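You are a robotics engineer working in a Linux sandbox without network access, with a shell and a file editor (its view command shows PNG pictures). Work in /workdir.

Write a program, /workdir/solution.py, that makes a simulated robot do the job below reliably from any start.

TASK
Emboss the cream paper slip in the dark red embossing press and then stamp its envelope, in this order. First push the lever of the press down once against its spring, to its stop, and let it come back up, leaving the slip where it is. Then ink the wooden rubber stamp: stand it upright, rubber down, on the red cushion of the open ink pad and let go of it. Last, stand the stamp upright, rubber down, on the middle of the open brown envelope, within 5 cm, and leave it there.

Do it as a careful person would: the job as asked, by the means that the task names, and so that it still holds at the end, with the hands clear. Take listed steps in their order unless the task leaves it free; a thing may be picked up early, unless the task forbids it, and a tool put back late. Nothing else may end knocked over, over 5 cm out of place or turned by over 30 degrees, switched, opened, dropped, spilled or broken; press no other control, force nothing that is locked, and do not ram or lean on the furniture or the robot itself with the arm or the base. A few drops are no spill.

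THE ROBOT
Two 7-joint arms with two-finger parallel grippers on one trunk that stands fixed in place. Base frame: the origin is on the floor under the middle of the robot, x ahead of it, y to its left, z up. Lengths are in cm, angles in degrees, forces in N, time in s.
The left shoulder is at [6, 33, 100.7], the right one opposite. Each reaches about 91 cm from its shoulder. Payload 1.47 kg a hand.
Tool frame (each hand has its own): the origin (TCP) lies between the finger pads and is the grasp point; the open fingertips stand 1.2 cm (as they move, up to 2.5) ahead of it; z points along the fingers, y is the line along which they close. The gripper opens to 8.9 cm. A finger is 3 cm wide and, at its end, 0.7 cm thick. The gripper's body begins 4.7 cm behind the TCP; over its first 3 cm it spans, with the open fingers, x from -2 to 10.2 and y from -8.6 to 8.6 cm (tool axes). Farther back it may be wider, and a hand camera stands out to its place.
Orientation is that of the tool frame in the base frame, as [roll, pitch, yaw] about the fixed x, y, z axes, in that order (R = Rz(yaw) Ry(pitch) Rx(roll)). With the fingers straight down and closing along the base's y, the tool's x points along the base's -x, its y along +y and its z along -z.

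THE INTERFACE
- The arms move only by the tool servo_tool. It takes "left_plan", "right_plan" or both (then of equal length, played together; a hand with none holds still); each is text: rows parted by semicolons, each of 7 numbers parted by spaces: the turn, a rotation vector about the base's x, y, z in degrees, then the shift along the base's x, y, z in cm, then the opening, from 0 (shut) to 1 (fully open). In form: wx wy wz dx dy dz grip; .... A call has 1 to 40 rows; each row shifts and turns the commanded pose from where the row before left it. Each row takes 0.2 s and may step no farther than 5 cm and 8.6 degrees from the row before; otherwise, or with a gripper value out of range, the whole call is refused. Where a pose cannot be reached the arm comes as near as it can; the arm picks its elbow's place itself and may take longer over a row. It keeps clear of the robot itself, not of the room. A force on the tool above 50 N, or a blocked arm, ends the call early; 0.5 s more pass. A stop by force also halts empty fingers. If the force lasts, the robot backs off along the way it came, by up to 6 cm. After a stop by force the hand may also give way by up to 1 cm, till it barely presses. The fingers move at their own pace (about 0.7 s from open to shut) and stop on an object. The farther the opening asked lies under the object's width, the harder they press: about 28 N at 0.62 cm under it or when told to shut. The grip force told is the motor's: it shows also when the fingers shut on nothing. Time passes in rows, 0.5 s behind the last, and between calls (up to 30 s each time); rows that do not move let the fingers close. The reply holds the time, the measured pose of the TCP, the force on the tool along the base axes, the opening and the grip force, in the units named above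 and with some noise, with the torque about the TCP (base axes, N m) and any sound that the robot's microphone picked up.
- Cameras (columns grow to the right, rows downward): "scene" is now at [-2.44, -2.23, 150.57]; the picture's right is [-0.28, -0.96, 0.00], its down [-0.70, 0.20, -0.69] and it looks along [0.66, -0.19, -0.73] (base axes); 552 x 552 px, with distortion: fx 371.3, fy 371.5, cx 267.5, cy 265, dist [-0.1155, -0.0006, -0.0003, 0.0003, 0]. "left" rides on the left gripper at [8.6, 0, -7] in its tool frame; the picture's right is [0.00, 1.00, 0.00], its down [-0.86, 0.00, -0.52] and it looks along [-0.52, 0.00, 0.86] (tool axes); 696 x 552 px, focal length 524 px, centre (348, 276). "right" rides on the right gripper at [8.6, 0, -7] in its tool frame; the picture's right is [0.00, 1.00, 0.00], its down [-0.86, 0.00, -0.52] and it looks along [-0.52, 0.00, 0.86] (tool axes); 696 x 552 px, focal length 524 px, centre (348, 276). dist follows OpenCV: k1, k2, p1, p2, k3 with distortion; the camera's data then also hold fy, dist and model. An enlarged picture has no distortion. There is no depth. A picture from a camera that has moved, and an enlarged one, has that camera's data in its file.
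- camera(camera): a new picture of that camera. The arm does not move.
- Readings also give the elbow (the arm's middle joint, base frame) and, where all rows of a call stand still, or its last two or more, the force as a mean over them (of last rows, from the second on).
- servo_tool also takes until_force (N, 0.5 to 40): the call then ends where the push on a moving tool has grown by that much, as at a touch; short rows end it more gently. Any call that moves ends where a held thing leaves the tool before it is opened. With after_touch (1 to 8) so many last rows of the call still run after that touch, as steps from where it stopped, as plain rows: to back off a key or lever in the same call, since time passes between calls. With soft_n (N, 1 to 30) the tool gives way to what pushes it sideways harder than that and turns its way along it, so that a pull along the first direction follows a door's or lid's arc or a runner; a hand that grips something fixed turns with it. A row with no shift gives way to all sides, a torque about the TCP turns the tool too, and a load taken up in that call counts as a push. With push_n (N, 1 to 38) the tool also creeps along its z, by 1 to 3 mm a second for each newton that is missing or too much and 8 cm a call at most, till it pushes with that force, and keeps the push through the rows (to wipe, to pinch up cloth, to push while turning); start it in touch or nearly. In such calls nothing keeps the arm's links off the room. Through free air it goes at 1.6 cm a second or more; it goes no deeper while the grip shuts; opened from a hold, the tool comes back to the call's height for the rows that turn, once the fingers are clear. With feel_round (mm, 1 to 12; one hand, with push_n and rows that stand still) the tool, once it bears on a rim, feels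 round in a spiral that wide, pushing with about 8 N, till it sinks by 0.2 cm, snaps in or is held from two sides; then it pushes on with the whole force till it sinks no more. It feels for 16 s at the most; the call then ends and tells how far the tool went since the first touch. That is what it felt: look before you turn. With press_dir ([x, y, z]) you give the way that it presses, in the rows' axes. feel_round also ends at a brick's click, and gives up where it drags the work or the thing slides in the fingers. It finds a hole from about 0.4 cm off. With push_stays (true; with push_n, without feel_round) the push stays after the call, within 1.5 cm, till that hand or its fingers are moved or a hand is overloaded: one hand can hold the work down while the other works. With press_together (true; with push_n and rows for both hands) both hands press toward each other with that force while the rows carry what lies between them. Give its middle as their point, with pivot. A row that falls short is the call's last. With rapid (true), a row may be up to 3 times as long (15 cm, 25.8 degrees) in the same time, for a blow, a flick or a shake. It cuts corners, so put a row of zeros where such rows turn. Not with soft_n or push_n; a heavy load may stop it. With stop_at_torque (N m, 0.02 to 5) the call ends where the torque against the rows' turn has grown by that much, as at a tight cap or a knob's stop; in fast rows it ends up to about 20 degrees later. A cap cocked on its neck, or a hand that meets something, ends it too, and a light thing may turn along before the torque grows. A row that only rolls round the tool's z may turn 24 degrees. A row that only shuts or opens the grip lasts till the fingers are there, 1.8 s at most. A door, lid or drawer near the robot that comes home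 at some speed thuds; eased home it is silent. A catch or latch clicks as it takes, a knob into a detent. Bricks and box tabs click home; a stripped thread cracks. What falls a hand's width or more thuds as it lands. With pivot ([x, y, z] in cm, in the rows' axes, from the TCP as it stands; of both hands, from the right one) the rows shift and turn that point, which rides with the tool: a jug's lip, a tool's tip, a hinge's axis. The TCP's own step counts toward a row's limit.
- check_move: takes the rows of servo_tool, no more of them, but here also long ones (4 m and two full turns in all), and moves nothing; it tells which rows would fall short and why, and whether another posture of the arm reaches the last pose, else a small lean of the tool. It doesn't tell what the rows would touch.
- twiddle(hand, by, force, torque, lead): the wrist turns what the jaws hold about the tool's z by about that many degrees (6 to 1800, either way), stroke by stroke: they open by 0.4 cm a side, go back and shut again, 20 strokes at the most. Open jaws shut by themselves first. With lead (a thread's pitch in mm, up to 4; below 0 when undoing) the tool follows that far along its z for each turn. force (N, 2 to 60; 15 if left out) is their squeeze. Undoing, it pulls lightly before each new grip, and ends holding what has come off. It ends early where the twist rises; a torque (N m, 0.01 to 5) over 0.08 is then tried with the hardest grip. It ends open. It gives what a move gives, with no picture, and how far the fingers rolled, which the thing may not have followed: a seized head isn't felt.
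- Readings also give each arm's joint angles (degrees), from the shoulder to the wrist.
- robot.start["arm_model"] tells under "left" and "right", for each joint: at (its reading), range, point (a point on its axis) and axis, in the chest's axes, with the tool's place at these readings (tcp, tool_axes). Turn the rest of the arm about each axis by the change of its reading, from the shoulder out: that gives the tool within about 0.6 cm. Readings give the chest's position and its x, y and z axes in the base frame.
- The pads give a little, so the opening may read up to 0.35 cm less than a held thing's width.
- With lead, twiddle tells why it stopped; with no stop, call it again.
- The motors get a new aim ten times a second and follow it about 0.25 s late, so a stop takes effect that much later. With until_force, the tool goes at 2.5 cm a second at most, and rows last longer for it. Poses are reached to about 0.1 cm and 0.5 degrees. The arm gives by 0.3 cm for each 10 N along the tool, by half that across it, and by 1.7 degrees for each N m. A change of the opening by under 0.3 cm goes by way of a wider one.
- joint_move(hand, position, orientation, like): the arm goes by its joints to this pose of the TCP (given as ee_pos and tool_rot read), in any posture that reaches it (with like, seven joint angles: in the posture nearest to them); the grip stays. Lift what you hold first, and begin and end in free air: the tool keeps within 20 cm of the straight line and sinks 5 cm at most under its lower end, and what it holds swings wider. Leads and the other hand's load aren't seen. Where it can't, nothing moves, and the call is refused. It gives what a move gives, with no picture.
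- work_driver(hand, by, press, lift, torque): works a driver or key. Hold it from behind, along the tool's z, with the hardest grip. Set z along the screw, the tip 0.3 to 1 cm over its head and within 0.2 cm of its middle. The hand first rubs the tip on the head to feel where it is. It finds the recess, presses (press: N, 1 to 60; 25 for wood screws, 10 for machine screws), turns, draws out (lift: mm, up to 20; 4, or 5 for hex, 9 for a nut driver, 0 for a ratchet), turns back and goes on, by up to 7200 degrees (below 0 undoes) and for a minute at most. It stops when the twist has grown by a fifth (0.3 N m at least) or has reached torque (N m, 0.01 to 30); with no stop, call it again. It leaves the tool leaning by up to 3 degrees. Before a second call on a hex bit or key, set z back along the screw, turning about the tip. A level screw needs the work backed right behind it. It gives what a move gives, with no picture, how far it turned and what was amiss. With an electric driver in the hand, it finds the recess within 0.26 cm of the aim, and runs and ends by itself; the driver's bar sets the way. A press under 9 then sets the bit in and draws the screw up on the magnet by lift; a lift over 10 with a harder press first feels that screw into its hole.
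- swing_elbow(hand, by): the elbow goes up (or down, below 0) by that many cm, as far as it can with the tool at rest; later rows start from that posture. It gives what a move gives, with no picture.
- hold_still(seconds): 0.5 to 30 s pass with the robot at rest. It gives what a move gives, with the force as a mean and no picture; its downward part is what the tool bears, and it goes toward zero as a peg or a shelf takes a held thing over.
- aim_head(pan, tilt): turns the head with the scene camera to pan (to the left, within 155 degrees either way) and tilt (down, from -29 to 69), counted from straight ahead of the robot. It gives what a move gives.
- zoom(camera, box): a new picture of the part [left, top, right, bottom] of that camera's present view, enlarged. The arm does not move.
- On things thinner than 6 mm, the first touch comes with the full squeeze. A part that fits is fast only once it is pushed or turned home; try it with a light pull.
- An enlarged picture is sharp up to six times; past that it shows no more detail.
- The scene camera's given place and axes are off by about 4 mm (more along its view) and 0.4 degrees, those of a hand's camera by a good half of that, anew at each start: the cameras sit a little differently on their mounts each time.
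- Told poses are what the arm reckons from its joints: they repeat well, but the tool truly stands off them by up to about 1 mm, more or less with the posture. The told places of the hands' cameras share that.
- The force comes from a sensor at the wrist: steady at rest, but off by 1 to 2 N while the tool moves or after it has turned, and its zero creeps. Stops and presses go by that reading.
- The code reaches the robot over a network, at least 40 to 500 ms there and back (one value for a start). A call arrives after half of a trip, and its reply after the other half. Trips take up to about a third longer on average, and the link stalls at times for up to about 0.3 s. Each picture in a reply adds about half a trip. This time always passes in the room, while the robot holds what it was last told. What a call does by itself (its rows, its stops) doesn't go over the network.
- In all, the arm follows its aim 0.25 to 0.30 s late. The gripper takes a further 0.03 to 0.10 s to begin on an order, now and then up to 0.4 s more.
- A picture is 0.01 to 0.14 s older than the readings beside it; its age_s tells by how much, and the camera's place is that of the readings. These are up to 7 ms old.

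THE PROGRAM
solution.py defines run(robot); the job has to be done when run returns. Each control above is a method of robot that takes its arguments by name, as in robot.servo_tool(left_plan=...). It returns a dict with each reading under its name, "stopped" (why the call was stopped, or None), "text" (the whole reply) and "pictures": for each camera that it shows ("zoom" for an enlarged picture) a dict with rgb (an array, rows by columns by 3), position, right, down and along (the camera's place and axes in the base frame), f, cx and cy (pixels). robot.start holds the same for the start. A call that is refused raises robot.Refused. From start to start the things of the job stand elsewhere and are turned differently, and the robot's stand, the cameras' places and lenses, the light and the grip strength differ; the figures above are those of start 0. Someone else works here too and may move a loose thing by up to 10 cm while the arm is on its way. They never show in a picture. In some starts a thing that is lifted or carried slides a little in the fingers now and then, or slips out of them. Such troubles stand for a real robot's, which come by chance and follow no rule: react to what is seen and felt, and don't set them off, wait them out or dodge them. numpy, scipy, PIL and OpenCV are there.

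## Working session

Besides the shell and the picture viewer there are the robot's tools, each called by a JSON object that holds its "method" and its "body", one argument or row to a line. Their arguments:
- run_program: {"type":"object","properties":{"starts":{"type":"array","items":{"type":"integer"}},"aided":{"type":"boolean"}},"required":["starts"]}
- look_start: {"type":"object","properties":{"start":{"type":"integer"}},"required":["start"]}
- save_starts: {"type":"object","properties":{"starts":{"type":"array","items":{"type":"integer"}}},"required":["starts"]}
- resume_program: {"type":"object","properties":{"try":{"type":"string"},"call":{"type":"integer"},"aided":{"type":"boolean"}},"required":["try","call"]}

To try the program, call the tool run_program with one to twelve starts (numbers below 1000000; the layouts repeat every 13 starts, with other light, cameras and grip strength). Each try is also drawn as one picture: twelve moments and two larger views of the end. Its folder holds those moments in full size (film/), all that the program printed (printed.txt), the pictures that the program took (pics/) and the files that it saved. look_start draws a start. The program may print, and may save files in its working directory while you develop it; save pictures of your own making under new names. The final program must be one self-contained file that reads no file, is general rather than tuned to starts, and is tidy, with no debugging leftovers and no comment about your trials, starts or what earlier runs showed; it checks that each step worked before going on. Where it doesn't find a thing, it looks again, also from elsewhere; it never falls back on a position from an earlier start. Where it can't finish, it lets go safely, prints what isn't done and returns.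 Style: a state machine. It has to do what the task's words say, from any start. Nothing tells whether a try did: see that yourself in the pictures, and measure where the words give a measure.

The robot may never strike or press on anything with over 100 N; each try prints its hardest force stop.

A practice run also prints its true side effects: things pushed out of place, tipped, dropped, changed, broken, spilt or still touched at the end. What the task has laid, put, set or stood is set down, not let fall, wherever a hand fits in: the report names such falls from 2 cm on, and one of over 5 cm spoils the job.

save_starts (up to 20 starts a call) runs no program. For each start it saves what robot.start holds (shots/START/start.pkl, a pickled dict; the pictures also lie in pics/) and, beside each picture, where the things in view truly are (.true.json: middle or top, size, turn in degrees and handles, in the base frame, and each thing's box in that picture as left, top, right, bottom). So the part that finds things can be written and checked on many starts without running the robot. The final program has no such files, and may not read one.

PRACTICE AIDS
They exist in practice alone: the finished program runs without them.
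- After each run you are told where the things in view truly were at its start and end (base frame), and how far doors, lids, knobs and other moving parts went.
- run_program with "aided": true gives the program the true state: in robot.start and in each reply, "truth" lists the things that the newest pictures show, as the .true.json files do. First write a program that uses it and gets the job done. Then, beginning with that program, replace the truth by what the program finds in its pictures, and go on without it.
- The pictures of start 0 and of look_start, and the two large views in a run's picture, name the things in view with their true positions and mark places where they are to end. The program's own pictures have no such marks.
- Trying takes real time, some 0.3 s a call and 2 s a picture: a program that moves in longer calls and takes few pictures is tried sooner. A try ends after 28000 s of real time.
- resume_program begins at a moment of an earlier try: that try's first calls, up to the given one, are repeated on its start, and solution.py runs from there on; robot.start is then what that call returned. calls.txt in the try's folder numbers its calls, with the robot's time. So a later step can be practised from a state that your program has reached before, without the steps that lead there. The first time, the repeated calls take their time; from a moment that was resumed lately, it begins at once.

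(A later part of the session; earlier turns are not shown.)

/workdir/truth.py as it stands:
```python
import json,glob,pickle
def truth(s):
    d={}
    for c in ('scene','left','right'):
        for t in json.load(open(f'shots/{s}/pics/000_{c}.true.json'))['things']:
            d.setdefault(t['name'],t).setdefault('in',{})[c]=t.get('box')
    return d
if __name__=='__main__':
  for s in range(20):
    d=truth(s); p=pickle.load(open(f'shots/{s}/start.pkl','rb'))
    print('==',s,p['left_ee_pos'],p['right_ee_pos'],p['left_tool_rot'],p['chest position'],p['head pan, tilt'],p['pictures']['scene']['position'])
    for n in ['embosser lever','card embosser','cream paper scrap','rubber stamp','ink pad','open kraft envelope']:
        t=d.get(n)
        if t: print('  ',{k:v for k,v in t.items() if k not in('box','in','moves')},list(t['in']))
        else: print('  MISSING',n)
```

```bash
cd /workdir; cat > kin.py <<'E'
import numpy as np,pickle
from scipy.spatial.transform import Rotation as Ro
from scipy.optimize import least_squares
S=pickle.load(open('/workdir/shots/0/start.pkl','rb'))
def fk(q,hand='right',pts=False):
    m=S['arm_model'][hand]; R=np.eye(3); t=np.array([0,0,100.7]); P=[]
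    for i in range(7):
        p=np.array(m['point'][i]); a=np.array(m['axis'][i]); a/=np.linalg.norm(a)
        P.append(R@p+t)
        r=Ro.from_rotvec(a*np.radians(q[i]-m['at'][i])).as_matrix()
        t=t+R@(p-r@p); R=R@r
    T=R@np.array(m['tcp'])+t; A=R@np.array(m['tool_axes']).T
    return (T,A,P) if pts else (T,A)
def ori(az,tilt):
    return (Ro.from_euler('z',az,degrees=True)*Ro.from_euler('y',-tilt,degrees=True)*Ro.from_euler('x',180,degrees=True)).as_matrix()
def ik(p,R,hand='right',q0=(0,20,0,100,0,50,0)):
    def f(q):
        T,A=fk(q,hand)
        return np.r_[T-p,30*Ro.from_matrix(A@R.T).as_rotvec(),0.002*q[2]]
    r=np.array(S['arm_model'][hand]['range']).T
    s=least_squares(f,q0,bounds=r); return s.x,np.linalg.norm(s.fun[:6])
if __name__=='__main__':
    np.set_printoptions(precision=1,suppress=True)
    print(ori(0,30))
    for p in [(55,-25,108),(60.5,-10,89),(57.4,-10,82),(84,-9,82.3),(84,-4,82.3),(84,1,82.3),(84,3.4,82.3),(82,-34,81),(70,-40,81),(81.4,-18,81)]:
        az=np.degrees(np.arctan2(p[1]+33,p[0]-6))
        for t in (0,20,25,30,35,40,45):
            q,e=ik(np.array(p,float),ori(az,t))
            if e<.05: print(p,t,q,'wrist',fk(q,pts=True)[2][5])
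E
python3 kin.py
```

```text
[[ 0.9 -0.   0.5]
 [ 0.  -1.  -0. ]
 [ 0.5  0.  -0.9]]
(55, -25, 108) 0 [ 9.3  3.6  0.  94.2  0.  82.3 -0. ] wrist [ 47.5 -26.2 132.7]
(55, -25, 108) 20 [  9.3 -12.1   0.  117.9   0.   54.2  -0. ] wrist [ 39.6 -27.5 128.6]
(55, -25, 108) 25 [  9.3 -15.2   0.  123.2   0.   47.   -0. ] wrist [ 37.9 -27.8 127.2]
(55, -25, 108) 30 [  9.3 -18.    0.  128.4   0.   39.7  -0. ] wrist [ 36.3 -28.1 125.6]
(55, -25, 108) 35 [  9.3 -20.4   0.  133.3   0.   32.2  -0. ] wrist [ 34.9 -28.3 123.9]
(55, -25, 108) 40 [  9.3 -22.3   0.  137.9   0.   24.4  -0. ] wrist [ 33.6 -28.5 122. ]
(55, -25, 108) 45 [  9.3 -23.7   0.  142.3   0.   16.4  -0. ] wrist [ 32.5 -28.7 120.1]
(60.5, -10, 89) 0 [22.9 27.3  0.  93.1  0.  59.6 -0. ] wrist [ 53.5 -13.  113.7]
(60.5, -10, 89) 20 [ 22.9  16.3   0.  116.8   0.   26.9  -0. ] wrist [ 46.1 -16.1 109.6]
(60.5, -10, 89) 25 [ 22.9  15.    0.  121.5   0.   18.5  -0. ] wrist [ 44.5 -16.7 108.2]
(60.5, -10, 89) 30 [ 22.9  14.2   0.  125.8   0.   10.   -0. ] wrist [ 43.1 -17.4 106.6]
(60.5, -10, 89) 35 [ 22.9  14.1   0.  129.6   0.    1.3  -0. ] wrist [ 41.7 -17.9 104.9]
(60.5, -10, 89) 40 [ 22.9  14.7  -0.  132.8  -0.1  -7.5   0.1] wrist [ 40.5 -18.4 103. ]
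(60.5, -10, 89) 45 [ 22.9  16.    0.  135.4  -0.  -16.4   0. ] wrist [ 39.5 -18.9 101.1]
(57.4, -10, 82) 0 [ 24.1  27.7   0.  105.    0.   47.3  -0. ] wrist [ 50.5 -13.1 106.7]
(57.4, -10, 82) 20 [ 24.1  20.    0.  125.5   0.   14.5  -0. ] wrist [ 43.2 -16.4 102.6]
(57.4, -10, 82) 25 [ 24.1  19.5   0.  129.6   0.    5.9  -0. ] wrist [ 41.6 -17.1 101.2]
(57.4, -10, 82) 30 [ 24.1  19.8   0.  133.1   0.   -2.8  -0. ] wrist [ 40.1 -17.7  99.6]
(57.4, -10, 82) 35 [ 24.1  20.7  -0.  136.   -0.  -11.7   0. ] wrist [ 38.8 -18.3  97.9]
(57.4, -10, 82) 40 [ 24.1  22.4   0.  138.4  -0.  -20.8   0. ] wrist [ 37.6 -18.9  96. ]
(57.4, -10, 82) 45 [ 24.1  24.8   0.  140.1  -0.  -29.9  -0. ] wrist [ 36.6 -19.3  94.1]
(84, -9, 82.3) 25 [17.1 70.8  0.  38.4  0.  45.8 -0. ] wrist [ 67.4 -14.1 101.5]
(84, -9, 82.3) 30 [17.1 64.4  0.  52.9  0.  32.8 -0. ] wrist [ 65.9 -14.6  99.9]
(84, -9, 82.3) 35 [17.1 61.3  0.  61.4  0.  22.3 -0. ] wrist [ 64.5 -15.   98.2]
(84, -9, 82.3) 40 [17.1 59.8  0.  67.4 -0.  12.7 -0. ] wrist [ 63.3 -15.4  96.3]
(84, -9, 82.3) 45 [17.1 59.4  0.  71.7 -0.   3.8  0. ] wrist [ 62.2 -15.7  94.4]
(84, -4, 82.3) 30 [20.4 72.3  0.  38.3 -0.  39.4 -0. ] wrist [ 66.3 -10.6  99.9]
(84, -4, 82.3) 35 [20.4 66.7  0.  51.5 -0.  26.8 -0. ] wrist [ 64.9 -11.1  98.2]
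(84, -4, 82.3) 40 [20.4 64.3  0.  59.1 -0.  16.6 -0. ] wrist [ 63.7 -11.6  96.3]
(84, -4, 82.3) 45 [20.4 63.3  0.  64.3 -0.   7.3  0. ] wrist [ 62.6 -12.   94.4]
(84, 1, 82.3) 35 [23.6 78.3  0.  30.  -0.  36.7 -0. ] wrist [65.3 -7.2 98.2]
(84, 1, 82.3) 40 [23.6 71.2  0.  46.2 -0.  22.6 -0. ] wrist [64.1 -7.7 96.3]
(84, 1, 82.3) 45 [23.6 69.   0.  53.6 -0.  12.4  0. ] wrist [63.1 -8.1 94.4]
(84, 3.4, 82.3) 40 [25.  77.4  0.  34.7 -0.  27.9 -0. ] wrist [64.3 -5.8 96.3]
(84, 3.4, 82.3) 45 [25.  73.   0.  46.1 -0.  15.9  0. ] wrist [63.3 -6.3 94.4]
(82, -34, 81) 20 [-0.8 55.7  0.  65.8  0.  38.5 -0. ] wrist [ 66.4 -33.8 101.6]
(82, -34, 81) 25 [-0.8 52.8  0.  73.6  0.  28.6 -0. ] wrist [ 64.7 -33.8 100.2]
(82, -34, 81) 30 [-0.8 51.  -0.  79.7  0.  19.2 -0. ] wrist [ 63.1 -33.8  98.6]
(82, -34, 81) 35 [-0.8 50.1 -0.  84.7  0.  10.2 -0. ] wrist [ 61.6 -33.7  96.9]
(82, -34, 81) 40 [-0.8 50.  -0.  88.5  0.   1.5 -0. ] wrist [ 60.3 -33.7  95. ]
(82, -34, 81) 45 [-0.8 50.6  0.  91.4  0.  -6.9 -0. ] wrist [ 59.2 -33.7  93.1]
(70, -40, 81) 0 [-6.2 43.6 -0.  80.2  0.  56.2 -0. ] wrist [ 62.4 -39.2 105.7]
(70, -40, 81) 20 [ -6.2  33.3  -0.  105.7   0.   21.1  -0. ] wrist [ 54.5 -38.3 101.6]
(70, -40, 81) 25 [ -6.2  32.3  -0.  110.3   0.   12.4  -0. ] wrist [ 52.8 -38.1 100.2]
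(70, -40, 81) 30 [ -6.2  32.   -0.  114.2   0.    3.7  -0. ] wrist [ 51.2 -37.9  98.6]
(70, -40, 81) 35 [ -5.7  32.4   0.  117.5   3.4  -5.   -3. ] wrist [ 49.8 -37.4  96.9]
(70, -40, 81) 40 [ -6.2  33.5  -0.  120.2  -0.  -13.6   0. ] wrist [ 48.4 -37.6  95. ]
(70, -40, 81) 45 [ -6.2  35.1  -0.  122.1   0.  -22.2  -0. ] wrist [ 47.3 -37.5  93.1]
(81.4, -18, 81) 20 [11.3 58.2  0.  61.3  0.  40.5 -0. ] wrist [ 66.1 -21.  101.6]
(81.4, -18, 81) 25 [11.3 54.9  0.  69.8  0.  30.3 -0. ] wrist [ 64.4 -21.4 100.2]
(81.4, -18, 81) 30 [11.3 52.8  0.  76.4  0.  20.8 -0. ] wrist [ 62.8 -21.7  98.6]
(81.4, -18, 81) 35 [11.3 51.8  0.  81.6  0.  11.7 -0. ] wrist [ 61.4 -22.   96.9]
(81.4, -18, 81) 40 [11.3 51.5  0.  85.6  0.   2.9 -0. ] wrist [ 60.1 -22.2  95. ]
(81.4, -18, 81) 45 [11.3 52.  -0.  88.6  0.  -5.6 -0. ] wrist [ 59.  -22.5  93.1]
```

{"method": "look_start", "body": {
  "start": 9
}}

```text
time: 0.0
left_ee_pos: [38.07, 9.19, 111.33]
left_tool_rot: [180.0, 0.1, 180.0]
left_contact_force: [0.0, 0.0, 0.0]
left_torque: [0.0, 0.0, 0.0]
left_gripper_width: 8.87
left_grasp_force: 0.0
left_joint angles: [49.2, -15.0, -10.6, 108.2, -2.8, 86.5, -140.8]
left_elbow: [5.11, 35.61, 130.3]
right_ee_pos: [41.36, -20.75, 107.89]
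right_tool_rot: [180.0, 0.1, -180.0]
right_contact_force: [0.0, 0.0, 0.0]
right_torque: [0.0, 0.0, 0.0]
right_gripper_width: 8.87
right_grasp_force: 0.1
right_joint angles: [79.6, -32.3, -45.2, 117.7, -22.3, 86.6, -139.4]
right_elbow: [7.41, -46.0, 127.51]
chest position: [-0.01, 0.0, 100.7]
chest axes: [[1.0, -0.0004, 0.0], [0.0004, 1.0, 0.0], [0.0, 0.0, 1.0]]
head pan, tilt: [-9.4, 49.9]
pictures: runs/002_start9/pics/000_scene.png, runs/002_start9/pics/000_right.png, runs/002_start9/pics/000_left.png
```

View /workdir/runs/002_start9/pics/000_right.png

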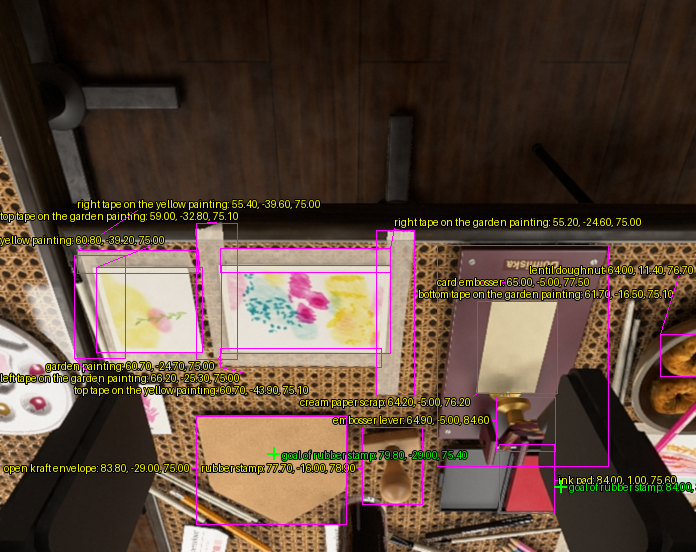

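```bash
cd /workdir; cat > solution.py <<'E'
import numpy as np, pickle
from scipy.spatial.transform import Rotation as Ro
def ori(az,tilt):
    return (Ro.from_euler('z',az,degrees=True)*Ro.from_euler('y',-tilt,degrees=True)*Ro.from_euler('x',180,degrees=True))
def run(robot):
    st={'r':robot.start}
    def go(p,R,g=1,step=4,**k):
        r=st['r']; p0=np.array(r['right_ee_pos']); R0=Ro.from_euler('xyz',r['right_tool_rot'],degrees=True)
        w=(R*R0.inv()).as_rotvec(degrees=True); d=np.array(p)-p0
        n=int(max(1,np.ceil(np.linalg.norm(d)/step),np.ceil(np.linalg.norm(w)/8)))
        row=' '.join(f'{v:.4f}' for v in [*(w/n),*(d/n),g])
        st['r']=r=robot.servo_tool(right_plan=';'.join([row]*n),**k)
        print(r['text'],list(r['pictures']));return r
    def cam(c='right'):
        r=robot.camera(camera=c); print(list(r.keys())); return r
    st['r']=r=robot.joint_move(hand='right',position=[55,-25,108],orientation=list(ori(9,25).as_euler('xyz',degrees=True)),like=[9,-15,0,123,0,47,0])
    print(r['text'])
    cam(); cam('scene')
    go([66,-22,112],ori(0,31)); cam()
    go([66,-22,104],ori(0,31)); cam()
    go([58,-10,100],ori(0,31)); cam()
    go([78,-5,97],ori(20,35)); cam()
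    go([66,-34,92],ori(0,35)); cam()
    go([66,-34,85],ori(0,40)); cam()
    go([64,-22,96],ori(70,55)); cam()
    robot.zoom(camera='scene',box=[170,200,310,340])
    cam('left')
E
```

```text
(no output)
```

{"method": "run_program", "body": {
  "starts": [0],
  "aided": true
}}

```text
start 0: the program ran to its end; ended at 20 s after 19 calls; force stops 0; side effects: none; picture: runs/003_start0/film.png
truly, at the start (base frame, cm): embosser lever middle [64.9, -10.0, 84.6], turned to -24.0 degrees (shut -24.0, open 1.0); rubber stamp middle [70.8, -34.0, 78.9], turned 14.0 degrees; ink pad middle [84.0, -4.0, 75.6], turned 180.0 degrees; open kraft envelope middle [83.8, -34.0, 75.0], turned 180.0 degrees; lentil doughnut middle [64.0, 6.4, 76.7]; steel bowl middle [66.5, 8.3, 76.6], turned 180.0 degrees; chutney cup middle [66.9, 11.3, 77.1], turned 180.0 degrees; cream paper scrap middle [64.2, -10.0, 76.2], turned 180.0 degrees; size double zero fine brush middle [66.8, 2.0, 75.2], turned -173.0 degrees; lentil doughnut middle [69.1, 6.6, 76.6]; size seven round brush middle [68.3, 1.3, 75.3], turned 8.0 degrees; card embosser middle [65.0, -10.0, 77.5], turned -90.0 degrees; magenta pencil middle [74.0, 6.7, 78.0], turned 7.0 degrees; right tape on the garden painting middle [55.2, -29.6, 75.0], turned -91.0 degrees; bottom tape on the garden painting middle [61.7, -21.5, 75.1], turned 178.0 degrees; right tape on the yellow painting middle [55.4, -44.6, 75.0], turned -90.0 degrees
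truly, at the end (base frame, cm): embosser lever middle [64.9, -10.0, 84.6], turned to -24.0 degrees (shut -24.0, open 1.0); rubber stamp middle [70.8, -34.0, 78.9], turned 14.0 degrees; ink pad middle [84.0, -4.0, 75.6], turned 180.0 degrees; open kraft envelope middle [83.8, -34.0, 75.0], turned 180.0 degrees; bottom tape on the garden painting middle [61.7, -21.5, 75.1], turned 178.0 degrees; garden painting middle [60.7, -29.7, 75.0], turned 180.0 degrees; left tape on the garden painting middle [66.2, -30.3, 75.0], turned -90.0 degrees; cream paper scrap middle [64.2, -10.0, 76.2], turned 180.0 degrees; card embosser middle [65.0, -10.0, 77.5], turned -90.0 degrees; right tape on the garden painting middle [55.2, -29.6, 75.0], turned -91.0 degrees; top tape on the garden painting middle [59.0, -37.8, 75.1], turned 179.0 degrees; striped paper straw middle [90.5, -25.5, 85.2], turned -180.0 degrees; flared glass middle [90.3, -24.1, 82.4], turned 180.0 degrees; ink pad lid middle [84.0, -11.3, 75.3], turned to 180.0 degrees (shut 0.0, open 180.0); yellow painting middle [60.8, -44.2, 75.0], turned 180.0 degrees; left tape on the yellow painting middle [66.2, -44.5, 75.0], turned -90.0 degrees
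truly, parts that move: embosser lever turns from -24 (shut) to 1 (open) degrees: -24 at the start, -24 to -24 on the way, -24 at the end; ink pad lid turns from 0 (shut) to 180 (open) degrees: 180 at the start, 180 to 180 on the way, 180 at the end
eft_contact_force: [0.0, -0.2, 0.2]
left_torque: [0.03, 0.0, 0.0]
left_gripper_width: 8.87
left_grasp_force: 0.0
left_joint angles: [28.2, 5.6, 9.7, 91.1, -1.0, 83.3, -142.0]
left_elbow: [12.7, 28.41, 129.3]
right_ee_pos: [65.9, -33.84, 92.04]
right_tool_rot: [-179.6, -35.3, -0.1]
right_contact_force: [-0.3, 1.2, 0.0]
right_torque: [-0.05, -0.01, -0.08]
right_gripper_width: 8.87
right_grasp_force: 0.1
right_joint angles: [-13.1, 11.8, 11.7, 127.0, -6.1, 6.1, 3.4]
right_elbow: [17.0, -34.51, 128.29]
right joints allow a turn about the tool's z of: [230.0, -220.0]
chest position: [-0.01, 0.01, 100.72]
chest axes: [[1.0, -0.0001, 0.0], [0.0001, 1.0, -0.0002], [0.0, 0.0002, 1.0]]
head pan, tilt: [-16.1, 46.7] []
['stopped', 'text', 'taken', 'truth', 'pictures']
time: 15.9
left_ee_pos: [46.22, 2.33, 108.39]
left_tool_rot: [-180.0, 0.0, -180.0]
left_contact_force: [0.2, 0.0, -0.1]
left_torque: [-0.01, 0.02, 0.0]
left_gripper_width: 8.87
left_grasp_force: 0.1
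left_joint angles: [28.2, 5.6, 9.7, 91.1, -1.0, 83.3, -142.0]
left_elbow: [12.71, 28.39, 129.41]
right_ee_pos: [66.1, -34.25, 85.1]
right_tool_rot: [179.6, -39.7, 0.0]
right_contact_force: [-0.5, 0.0, 0.2]
right_torque: [0.05, -0.03, 0.01]
right_gripper_width: 8.87
right_grasp_force: 0.0
right_joint angles: [-1.5, 21.9, -2.1, 130.3, -12.0, -12.1, 9.5]
right_elbow: [21.81, -33.6, 125.9]
right joints allow a turn about the tool's z of: [310.0, -310.0]
chest position: [-0.02, -0.01, 100.72]
chest axes: [[1.0, 0.0, 0.0], [0.0, 1.0, 0.0], [0.0, 0.0, 1.0]]
head pan, tilt: [-16.1, 46.7] []
['stopped', 'text', 'taken', 'truth', 'pictures']
time: 18.6
left_ee_pos: [46.24, 2.34, 108.39]
left_tool_rot: [-180.0, 0.0, -180.0]
left_contact_force: [0.2, -0.1, -0.2]
left_torque: [0.01, 0.01, 0.01]
left_gripper_width: 8.87
left_grasp_force: 0.1
left_joint angles: [28.2, 5.6, 9.7, 91.2, -1.0, 83.3, -142.0]
left_elbow: [12.59, 28.41, 129.4]
right_ee_pos: [64.0, -22.01, 95.92]
right_tool_rot: [179.7, -55.1, 70.4]
right_contact_force: [-0.3, -0.2, -0.2]
right_torque: [0.08, 0.0, -0.04]
right_gripper_width: 8.87
right_grasp_force: 0.1
right_joint angles: [-71.9, 77.6, 90.4, 113.2, -40.7, 40.5, -48.3]
right_elbow: [19.9, -58.6, 107.0]
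right joints allow a turn about the tool's z of: [280.0, -140.0]
chest position: [-0.01, -0.01, 100.72]
chest axes: [[1.0, 0.0, 0.0], [0.0, 1.0, 0.0], [0.0, 0.0, 1.0]]
head pan, tilt: [-16.1, 46.7] []
['stopped', 'text', 'taken', 'truth', 'pictures']
['stopped', 'text', 'taken', 'truth', 'pictures']
```

```bash
cd /workdir; ls runs/003_start0 runs/003_start0/pics; cat runs/003_start0/calls.txt | cut -c1-150; head -30 runs/003_start0/printed.txt; cat > sheet.py <<'E'
import sys,cv2,numpy as np
def sheet(out,files,cols=3,scale=1.0,label=True):
    ims=[]
    for f in files:
        im=cv2.imread(f) if isinstance(f,str) else f
        im=cv2.resize(im,None,fx=scale,fy=scale,interpolation=cv2.INTER_AREA if scale<1 else cv2.INTER_CUBIC)
        if label and isinstance(f,str): cv2.putText(im,f[-34:],(3,14),0,.45,(0,255,0),1)
        ims.append(im)
    H=max(i.shape[0] for i in ims);W=max(i.shape[1] for i in ims)
    rows=-(-len(ims)//cols); S=np.zeros((rows*H,cols*W,3),np.uint8)
    for k,i in enumerate(ims): S[k//cols*H:k//cols*H+i.shape[0],k%cols*W:k%cols*W+i.shape[1]]=i
    cv2.imwrite(out,S)
if __name__=='__main__': sheet(sys.argv[1],sys.argv[4:],int(sys.argv[2]),float(sys.argv[3]))
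E
python3 sheet.py v/a.png 2 1 $(ls runs/003_start0/pics/*right.png | sed -n 2,5p);python3 sheet.py v/b.png 2 1 $(ls runs/003_start0/pics/*right.png | sed -n 6,9p)
```

```text
runs/003_start0:
calls.txt
film
film.png
pics
printed.txt
solution.py

runs/003_start0/pics:
000_left.json
000_left.png
000_right.json
000_right.png
000_scene.json
000_scene.png
002_right.json
002_right.png
003_scene.json
003_scene.png
005_right.json
005_right.png
007_right.json
007_right.png
010_right.json
010_right.png
012_right.json
012_right.png
015_right.json
015_right.png
017_right.json
017_right.png
019_right.json
019_right.png
020_zoom.json
020_zoom.png
021_left.json
021_left.png
1 3.6 s joint_move
2 3.8 s camera
3 4.1 s camera
4 5.8 s servo_tool
5 5.9 s camera
6 7.3 s servo_tool
7 7.5 s camera
8 9.3 s servo_tool
9 9.5 s camera
10 11.7 s servo_tool
11 11.9 s camera
12 14.3 s servo_tool
13 14.5 s camera
14 15.9 s servo_tool
15 16.0 s camera
16 18.6 s servo_tool
17 18.8 s camera
18 19.1 s zoom
19 19.4 s camera
time: 3.6
left_ee_pos: [46.23, 2.32, 108.4]
left_tool_rot: [-180.0, 0.0, -180.0]
left_contact_force: [0.1, 0.0, -0.2]
left_torque: [0.0, 0.01, 0.01]
left_gripper_width: 8.87
left_grasp_force: 0.0
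left_joint angles: [28.2, 5.6, 9.7, 91.1, -1.0, 83.3, -142.0]
left_elbow: [12.69, 28.4, 129.31]
right_ee_pos: [54.99, -24.98, 107.96]
right_tool_rot: [179.9, -24.9, 9.0]
right_contact_force: [-0.7, 0.0, 0.4]
right_torque: [0.05, -0.04, 0.0]
right_gripper_width: 8.87
right_grasp_force: 0.1
right_joint angles: [10.9, -15.1, -1.3, 123.1, -0.9, 47.2, 1.0]
right_elbow: [3.5, -33.58, 130.4]
chest position: [-0.01, -0.01, 100.72]
chest axes: [[1.0, 0.0, 0.0], [0.0, 1.0, 0.0], [0.0, 0.0, 1.0]]
head pan, tilt: [-16.1, 46.7]
['stopped', 'text', 'taken', 'truth', 'pictures']
['stopped', 'text', 'taken', 'truth', 'pictures']
time: 5.8
left_ee_pos: [46.23, 2.31, 108.4]
left_tool_rot: [-180.0, 0.0, -180.0]
left_contact_force: [0.2, -0.2, -0.1]
left_torque: [0.02, 0.02, 0.0]
left_gripper_width: 8.87
left_grasp_force: 0.2
left_joint angles: [28.2, 5.6, 9.7, 91.1, -1.0, 83.3, -142.0]
```

View /workdir/v/a.png

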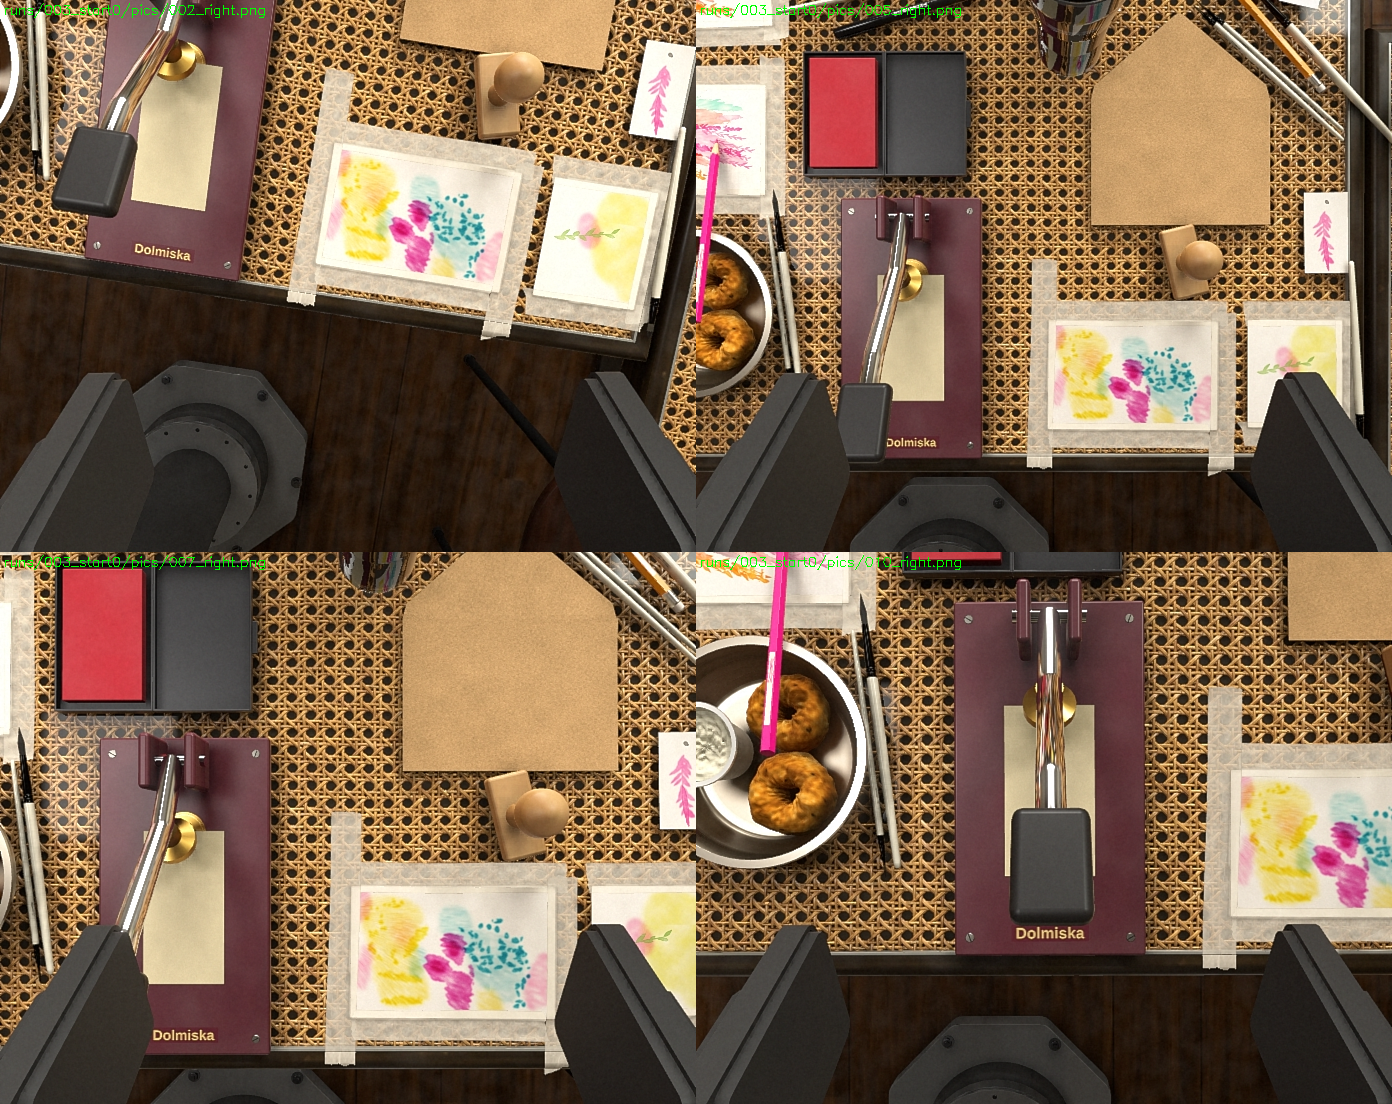

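View /workdir/v/b.png

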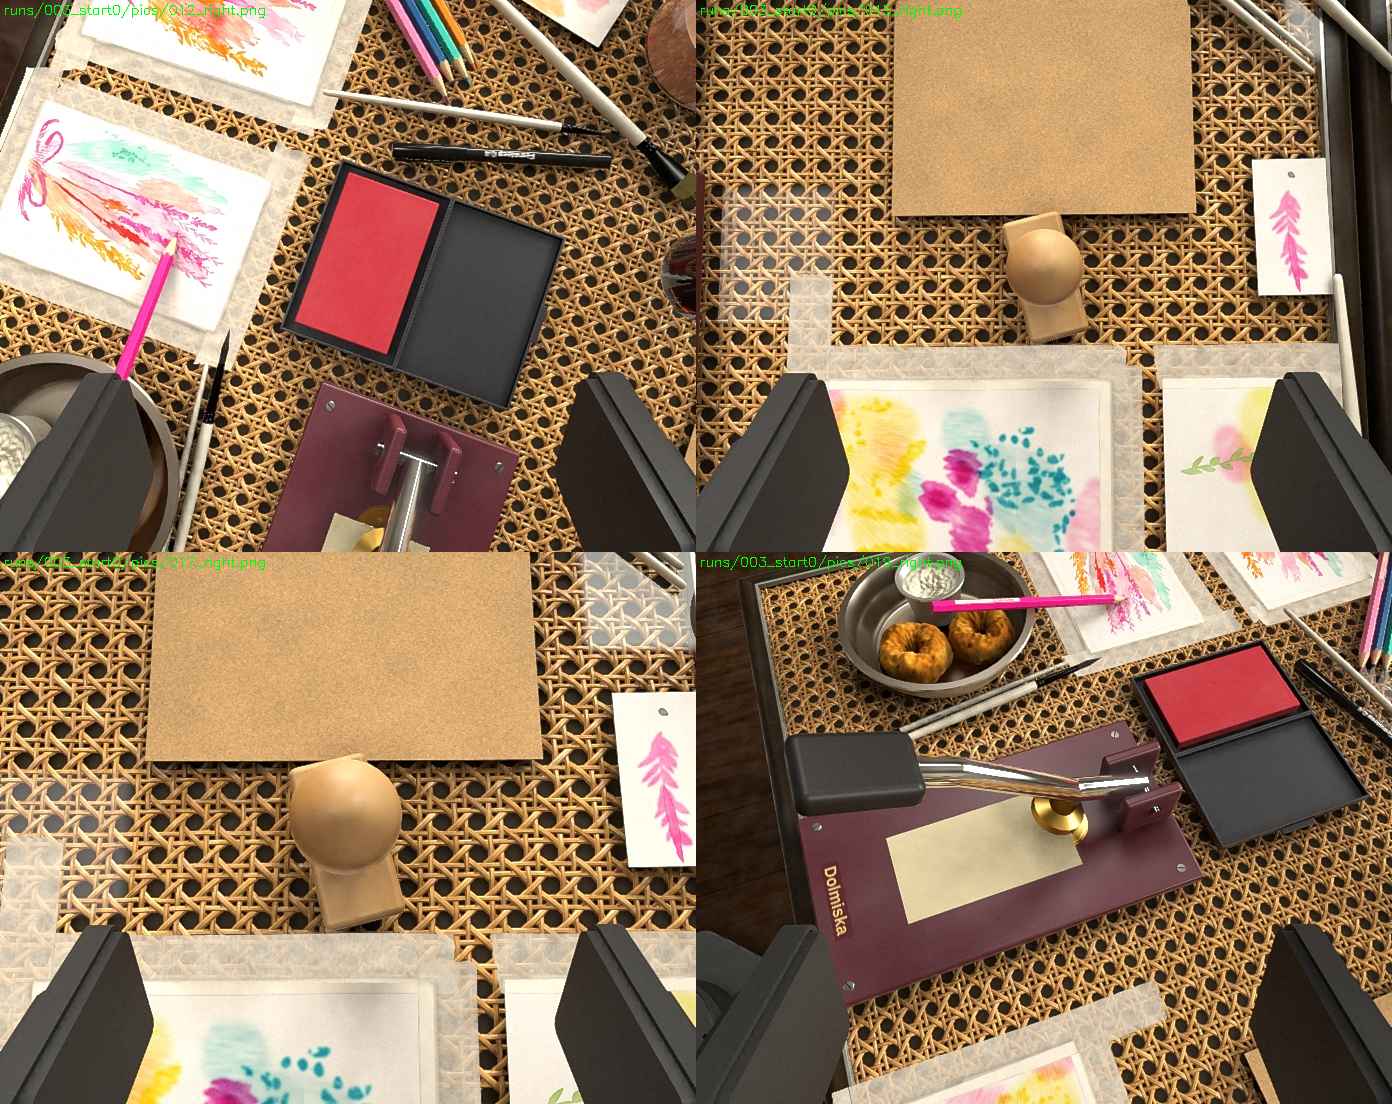

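```bash
cd /workdir; cat > geo.py <<'E'
import json,numpy as np,cv2
def load(p):
    c=json.load(open(p.replace('.png','.json'))); c={k:(np.array(v) if isinstance(v,list) else v) for k,v in c.items()}
    c['rgb']=cv2.imread(p)[...,::-1].copy(); return c
def ray(c,u,v): return c['along']+c['right']*(u-c['cx'])/c['f']+c['down']*(v-c['cy'])/c['f']
def onz(c,u,v,z): d=ray(c,u,v); return c['position']+d*(z-c['position'][2])/d[2]
def tri(*obs):
    A=np.zeros((3,3));b=np.zeros(3)
    for c,u,v in obs:
        d=ray(c,u,v);d/=np.linalg.norm(d);M=np.eye(3)-np.outer(d,d);A+=M;b+=M@c['position']
    return np.linalg.solve(A,b)
def proj(c,P):
    d=np.asarray(P,float)-c['position'];z=d@c['along'];return np.stack([c['cx']+c['f']*(d@c['right'])/z,c['cy']+c['f']*(d@c['down'])/z],-1)
E
python3 -c "
from geo import *
from truth import *
np.set_printoptions(precision=2,suppress=True)
L=lambda n:load(f'runs/003_start0/pics/{n:03d}_right.png')
c10,c19,c2,c7,c12,c5=L(10),L(19),L(2),L(7),L(12),L(5)
print('paddle far-left',tri((c10,1016-696,812-552),(c19,908-696,735-552)),'far-right',tri((c10,1084-696,812-552),(c19,921-696,797-552)))
print('paddle near-left',tri((c10,1016-696,917-552),(c19,790-696,739-552)),'near-right',tri((c10,1087-696,917-552),(c19,797-696,803-552)))
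for u,v in [(350,166),(440,202),(391,355),(295,320)]: print('cush',onz(c12,u,v,76.15))
for u,v in [(1091,224),(1270,225),(1270,100),(1262,80),(1181,11),(1098,82),(1092,100)]: print('env',onz(c5,u-696,v,75.05))
for u,v in [(955,602),(1143,602),(1145,954),(956,954),(1004,705),(1095,705),(1004,876)]: print('press',onz(c10,u-696,v-552,76.2))
seen={}
for s in range(20):
    d=truth(s); off=d['ink pad']['centre'][1]+4
    for n,t in d.items():
        if n not in seen: seen[n]=1; c=t['centre']; print(n,[c[0],round(c[1]-off,1),c[2]],t.get('size'),t.get('foot_top_z',t.get('top_z')),t.get('tilt'))
"
cat > solution.py <<'E'
import numpy as np, pickle
from scipy.spatial.transform import Rotation as Ro
def ori(az,tilt):
    return (Ro.from_euler('z',az,degrees=True)*Ro.from_euler('y',-tilt,degrees=True)*Ro.from_euler('x',180,degrees=True))
def run(robot):
    st={'r':robot.start}
    def go(p,R,g=1,step=4,hold=0,**k):
        r=st['r']; p0=st.get('p',np.array(r['right_ee_pos'])); R0=st.get('R',Ro.from_euler('xyz',r['right_tool_rot'],degrees=True))
        w=(R*R0.inv()).as_rotvec(degrees=True); d=np.array(p)-p0
        n=int(max(1,np.ceil(np.linalg.norm(d)/step),np.ceil(np.linalg.norm(w)/8)))
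        row=' '.join(f'{v:.4f}' for v in [*(w/n),*(d/n),g])
        st['r']=r=robot.servo_tool(right_plan=';'.join([row]*n+[f'0 0 0 0 0 0 {g}']*hold),**k)
        st['p']=np.array(p,float);st['R']=R
        print(r['time'],np.round(p,2),r['right_ee_pos'],r['right_tool_rot'],r['right_contact_force'],r['right_gripper_width'],r['stopped'],[t['now'] for t in r['truth'] if t['name']=='embosser lever'],[(k,v) for k,v in r.items() if k not in robot.start and 'allow' not in k]);return r
    def cam(c='right'):
        r=robot.camera(camera=c); return r
    st['r']=r=robot.joint_move(hand='right',position=[55,-25,108],orientation=list(ori(9,25).as_euler('xyz',degrees=True)),like=[9,-15,0,123,0,47,0])
    go([62,-34,95],ori(0,60)); 
    go([60,-34,84],ori(0,80)); cam()
    go([66,-28,95],ori(0,80)); cam()
    go([60,-24,95],ori(45,50));
    go([62,-24,90],ori(85,75));cam()
    go([60,-24,100],ori(45,50));
    go([58,-10,100],ori(0,31)); cam()
    R=ori(0,0)
    go([60.5,-10,94],R,0,hold=3); cam()
    cam('left')
    for z in (93,92.5,92,91.5,91): go([60.5,-10,z],R,0,hold=2)
    piv=np.array([74.5,-10,78.6]); rad=17.44
    for a in np.arange(36.6-2,4,-2):
        r=go(piv+[-rad*np.cos(np.radians(a)),0,rad*np.sin(np.radians(a))+2],R,0,hold=2,step=.3)
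        if r['stopped'] or np.linalg.norm(r['right_contact_force'])>28: break
    print(r['text'])
    cam();cam('left')
    go([60.5,-10,94],R,0,step=1)
E
```

```text
paddle far-left [62.51 -8.67 87.87] far-right [ 62.4  -11.63  87.61]
paddle near-left [58.31 -8.78 89.86] near-right [ 58.2  -11.59  89.77]
cush [89.24 -1.15 76.15]
cush [89.02 -7.06 76.15]
cush [79.28 -7.36 76.15]
cush [79.28 -1.25 76.15]
env [ 74.25 -26.19  75.05]
env [ 74.19 -42.37  75.05]
env [ 85.48 -42.32  75.05]
env [ 87.28 -41.59  75.05]
env [ 93.48 -34.26  75.05]
env [ 87.07 -26.79  75.05]
env [ 85.45 -26.25  75.05]
press [76.51 -4.04 76.2 ]
press [ 76.49 -16.32  76.2 ]
press [ 53.51 -16.43  76.2 ]
press [53.51 -4.09 76.2 ]
press [69.78 -7.24 76.2 ]
press [ 69.77 -13.18  76.2 ]
press [58.61 -7.23 76.2 ]
embosser lever [64.9, -10.0, 84.6] None None None
rubber stamp [70.8, -34.0, 78.9] [6.2, 3.2, 7.8] [75.0, 82.8] 0
ink pad [84.0, -4.0, 75.6] [11.0, 7.2, 1.2] [75.0, 76.1] 0
open kraft envelope [83.8, -34.0, 75.0] [19.0, 16.0, 0.1] [75.0, 75.1] 0
lentil doughnut [64.0, 6.4, 76.7] None 78.3 None
steel bowl [66.5, 8.3, 76.6] [13.4, 13.2, 3.2] [75.0, 78.2] 0
chutney cup [66.9, 11.3, 77.1] [4.7, 4.5, 3.4] [75.4, 78.7] 0
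cream paper scrap [64.2, -10.0, 76.2] [11.0, 5.8, 0.0] [76.2, 76.2] 0
size double zero fine brush [66.8, 2.0, 75.2] [16.6, 0.4, 0.4] [75.0, 75.4] 0
size seven round brush [68.3, 1.3, 75.3] [18.4, 0.7, 0.7] [75.0, 75.7] 0
card embosser [65.0, -10.0, 77.5] [12.4, 23.0, 5.0] [75.0, 80.0] 0
magenta pencil [74.0, 6.7, 78.0] [17.2, 0.8, 0.7] [74.7, 81.4] 21
right tape on the garden painting [55.2, -29.6, 75.0] [14.5, 2.2, 0.1] [75.0, 75.1] 0
bottom tape on the garden painting [61.7, -21.5, 75.1] [18.9, 2.3, 0.1] [75.0, 75.1] 0
right tape on the yellow painting [55.4, -44.6, 75.0] [9.9, 2.2, 0.1] [75.0, 75.1] 0
garden painting [60.7, -29.7, 75.0] [9.7, 15.2, 0.0] [75.0, 75.0] 0
top tape on the garden painting [59.0, -37.8, 75.1] [14.4, 2.3, 0.1] [75.0, 75.1] 0
yellow painting [60.8, -44.2, 75.0] [9.6, 8.4, 0.0] [75.0, 75.0] 0
top tape on the yellow painting [60.6, -48.9, 75.1] [11.3, 2.0, 0.1] [75.0, 75.1] 0
size six round brush [62.3, -49.5, 75.4] [17.2, 0.7, 0.7] [75.0, 75.7] 0
left tape on the garden painting [66.2, -30.3, 75.0] [15.3, 2.3, 0.1] [75.0, 75.1] 0
left tape on the yellow painting [66.2, -44.5, 75.0] [9.4, 2.2, 0.1] [75.0, 75.1] 0
```

{"method": "run_program", "body": {
  "starts": [0],
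  "aided": true
}}

```text
start 0: the program ran to its end; ended at 56 s after 39 calls; force stops 0; side effects: none; picture: runs/004_start0/film.png
truly, at the start (base frame, cm): embosser lever middle [64.9, -10.0, 84.6], turned to -24.0 degrees (shut -24.0, open 1.0); rubber stamp middle [70.8, -34.0, 78.9], turned 14.0 degrees; ink pad middle [84.0, -4.0, 75.6], turned 180.0 degrees; open kraft envelope middle [83.8, -34.0, 75.0], turned 180.0 degrees; lentil doughnut middle [64.0, 6.4, 76.7]; steel bowl middle [66.5, 8.3, 76.6], turned 180.0 degrees; chutney cup middle [66.9, 11.3, 77.1], turned 180.0 degrees; cream paper scrap middle [64.2, -10.0, 76.2], turned 180.0 degrees; size double zero fine brush middle [66.8, 2.0, 75.2], turned -173.0 degrees; lentil doughnut middle [69.1, 6.6, 76.6]; size seven round brush middle [68.3, 1.3, 75.3], turned 8.0 degrees; card embosser middle [65.0, -10.0, 77.5], turned -90.0 degrees; magenta pencil middle [74.0, 6.7, 78.0], turned 7.0 degrees; right tape on the garden painting middle [55.2, -29.6, 75.0], turned -91.0 degrees; bottom tape on the garden painting middle [61.7, -21.5, 75.1], turned 178.0 degrees; right tape on the yellow painting middle [55.4, -44.6, 75.0], turned -90.0 degrees
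truly, at the end (base frame, cm): embosser lever middle [64.9, -10.0, 84.6], turned to -24.0 degrees (shut -24.0, open 1.0); ink pad middle [84.0, -4.0, 75.6], turned 180.0 degrees; cream paper scrap middle [64.2, -10.0, 76.2], turned 180.0 degrees; card embosser middle [65.0, -10.0, 77.5], turned -90.0 degrees; bottom tape on the garden painting middle [61.7, -21.5, 75.1], turned 178.0 degrees; size seven round brush middle [68.3, 1.3, 75.3], turned 8.0 degrees; size double zero fine brush middle [66.8, 2.0, 75.2], turned -173.0 degrees; lentil doughnut middle [64.0, 6.4, 76.7]; lentil doughnut middle [69.1, 6.6, 76.6]; magenta pencil middle [74.0, 6.7, 78.0], turned 7.0 degrees; steel bowl middle [66.5, 8.3, 76.6], turned 180.0 degrees; garden painting middle [60.7, -29.7, 75.0], turned 180.0 degrees; right tape on the garden painting middle [55.2, -29.6, 75.0], turned -91.0 degrees; chutney cup middle [66.9, 11.3, 77.1], turned 180.0 degrees; left tape on the garden painting middle [66.2, -30.3, 75.0], turned -90.0 degrees; ink pad lid middle [84.0, -11.3, 75.3], turned to 180.0 degrees (shut 0.0, open 180.0)
truly, parts that move: embosser lever turns from -24 (shut) to 1 (open) degrees: -24 at the start, -24 to -24 on the way, -24 at the end; ink pad lid turns from 0 (shut) to 180 (open) degrees: 180 at the start, 180 to 180 on the way, 180 at the end
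ean force', [-0.34, -0.06, 0.09])]
42.9 [ 57.79 -10.    85.58] [57.33, -10.0, 93.67] [-180.0, -15.1, 0.0] [-0.4, 0.0, 0.0] 0.0 None [-24.0] [('left_mean force', [-0.01, 0.18, 0.06]), ('right_mean force', [-0.41, -0.05, 0.03])]
44.7 [ 57.62 -10.    85.  ] [57.33, -10.0, 93.67] [-180.0, -15.1, 0.0] [-0.5, 0.0, 0.0] 0.0 None [-24.0] [('left_mean force', [-0.01, 0.14, 0.15]), ('right_mean force', [-0.48, -0.1, -0.04])]
46.5 [ 57.48 -10.    84.4 ] [57.33, -10.0, 93.67] [-180.0, -15.1, 0.0] [-0.4, -0.2, 0.0] 0.0 None [-24.0] [('left_mean force', [0.03, 0.13, 0.2]), ('right_mean force', [-0.55, -0.12, 0.05])]
48.2 [ 57.36 -10.    83.81] [57.33, -10.0, 93.67] [-180.0, -15.1, 0.0] [-0.5, 0.0, 0.1] 0.0 None [-24.0] [('left_mean force', [0.09, 0.1, 0.21]), ('right_mean force', [-0.46, -0.03, 0.0])]
50.0 [ 57.26 -10.    83.21] [57.33, -10.0, 93.67] [-180.0, -15.1, 0.0] [-0.5, -0.1, 0.2] 0.0 None [-24.0] [('left_mean force', [0.11, 0.27, 0.2]), ('right_mean force', [-0.52, -0.1, 0.08])]
51.7 [ 57.18 -10.    82.6 ] [57.33, -10.0, 93.67] [-180.0, -15.1, 0.0] [-0.6, -0.1, 0.1] 0.0 None [-24.0] [('left_mean force', [0.15, 0.23, 0.15]), ('right_mean force', [-0.55, -0.13, 0.04])]
53.4 [ 57.12 -10.    82.  ] [57.33, -10.0, 93.67] [-180.0, -15.1, 0.0] [-0.5, 0.0, -0.1] 0.0 None [-24.0] [('left_mean force', [0.15, 0.13, 0.03]), ('right_mean force', [-0.51, 0.02, -0.11])]
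time: 53.4
left_ee_pos: [46.23, 2.34, 108.39]
left_tool_rot: [-180.0, 0.0, -180.0]
left_contact_force: [0.1, 0.1, 0.0]
left_mean force: [0.15, 0.13, 0.03]
left_torque: [-0.02, 0.03, 0.0]
left_gripper_width: 8.87
left_grasp_force: 0.0
left_joint angles: [28.2, 5.6, 9.7, 91.2, -0.9, 83.3, -142.0]
left_elbow: [12.59, 28.39, 129.41]
right_ee_pos: [57.33, -10.0, 93.67]
right_tool_rot: [-180.0, -15.1, 0.0]
right_contact_force: [-0.5, 0.0, -0.1]
right_mean force: [-0.51, 0.02, -0.11]
right_torque: [0.05, -0.06, 0.0]
right_gripper_width: 0.0
right_grasp_force: 22.9
right_joint angles: [58.5, 56.3, -72.8, 68.6, -126.1, -73.4, 175.4]
right_elbow: [23.5, -14.1, 115.7]
right joints allow a turn about the tool's z of: [0.0, -130.0]
chest position: [-0.01, -0.01, 100.72]
chest axes: [[1.0, 0.0, 0.0], [0.0, 1.0, 0.0], [0.0, 0.0, 1.0]]
head pan, tilt: [-16.1, 46.7]
56.2 [ 60.5 -10.   94. ] [58.84, -10.09, 99.27] [-180.0, -15.2, 0.0] [-0.6, -0.3, -0.3] 0.0 None [-24.0] [('right hand out of reach, approached as far as the arm can', 'row 7 (row 7: joint 6, 7 at its end (1 is at the shoulder); short by 0.9 cm and 0.0 degrees)')]
```

```bash
cd /workdir; head -16 runs/004_start0/printed.txt | cut -c1-420; python3 sheet.py v/a.png 2 1 $(ls runs/004_start0/pics/*right.png | sed -n 2,5p)
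```

```text
5.4 [ 62 -34  95] [61.99, -34.0, 95.08] [-179.9, -59.8, -0.1] [-0.6, -0.4, 0.8] 8.87 None [-24.0] []
6.8 [ 60 -34  84] [59.93, -34.01, 84.04] [-179.2, -80.1, -0.6] [-0.5, 0.0, 0.2] 8.87 None [-24.0] []
8.6 [ 66 -28  95] [65.99, -27.99, 95.0] [-179.6, -80.1, -0.3] [-0.6, 0.3, 0.5] 8.87 None [-24.0] []
11.0 [ 60 -24  95] [59.99, -24.07, 95.04] [-179.8, -50.4, 44.4] [-0.1, -0.2, 0.3] 8.87 None [-24.0] []
13.1 [ 62 -24  90] [61.92, -24.01, 90.04] [179.9, -75.1, 85.5] [-0.6, 0.1, 0.4] 8.87 None [-24.0] []
15.4 [ 60 -24 100] [60.0, -24.04, 100.06] [-179.6, -50.0, 45.0] [-0.8, -0.1, 0.2] 8.87 None [-24.0] []
18.9 [ 58 -10 100] [57.97, -10.02, 100.06] [-179.8, -31.4, -0.1] [-0.6, -0.2, 0.0] 8.87 None [-24.0] []
20.5 [ 60.5 -10.   94. ] [59.23, -10.04, 96.94] [-180.0, -15.1, 0.0] [-0.1, -0.3, 0.1] 0.0 None [-24.0] [('right hand out of reach, approached as far as the arm can', 'row 3 (row 3: joint 7 at its end (1 is at the shoulder); short by 1.5 cm and 7.0 degrees)')]
22.0 [ 60.5 -10.   93. ] [59.23, -10.0, 96.86] [-180.0, -15.2, 0.0] [0.0, 0.2, 0.2] 0.0 None [-24.0] [('right hand out of reach, approached as far as the arm can', 'row 1 (row 1: the arm would meet the other arm; short by 0.9 cm and 0.0 degrees)')]
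22.9 [ 60.5 -10.   92.5] [59.23, -10.01, 96.86] [-180.0, -15.1, 0.0] [-0.1, 0.3, 0.2] 0.0 None [-24.0] [('right hand out of reach, approached as far as the arm can', 'row 1 (row 1: the arm would meet the other arm; short by 0.5 cm and 0.0 degrees)')]
23.8 [ 60.5 -10.   92. ] [59.23, -10.01, 96.86] [-180.0, -15.1, 0.0] [-0.2, 0.2, 0.3] 0.0 None [-24.0] [('right hand out of reach, approached as far as the arm can', 'row 1 (row 1: the arm would meet the other arm; short by 0.5 cm and 0.0 degrees)')]
24.8 [ 60.5 -10.   91.5] [59.23, -10.01, 96.86] [-180.0, -15.1, 0.0] [-0.2, 0.2, 0.2] 0.0 None [-24.0] [('right hand out of reach, approached as far as the arm can', 'row 1 (row 1: the arm would meet the other arm; short by 0.5 cm and 0.0 degrees)')]
25.7 [ 60.5 -10.   91. ] [59.23, -10.01, 96.86] [-180.0, -15.1, 0.0] [-0.3, 0.3, 0.2] 0.0 None [-24.0] [('right hand out of reach, approached as far as the arm can', 'row 1 (row 1: the arm would meet the other arm; short by 0.5 cm and 0.0 degrees)')]
27.4 [ 60.14 -10.    90.5 ] [58.87, -10.01, 96.33] [-180.0, -15.1, 0.0] [-0.5, -0.2, -0.1] 0.0 None [-24.0] [('left_mean force', [-0.07, 0.0, -0.06]), ('right_mean force', [-0.47, -0.03, -0.03])]
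29.1 [ 59.81 -10.    90.  ] [58.48, -9.98, 95.82] [-180.0, -15.2, 0.0] [-0.3, -0.2, 0.2] 0.0 None [-24.0] [('left_mean force', [-0.01, 0.12, -0.15]), ('right_mean force', [-0.24, -0.25, 0.19])]
30.8 [ 59.49 -10.    89.48] [58.18, -10.02, 95.33] [-180.0, -15.1, 0.0] [-0.4, -0.1, 0.1] 0.0 None [-24.0] [('left_mean force', [0.13, -0.04, 0.11]), ('right_mean force', [-0.39, -0.31, -0.11])]
```

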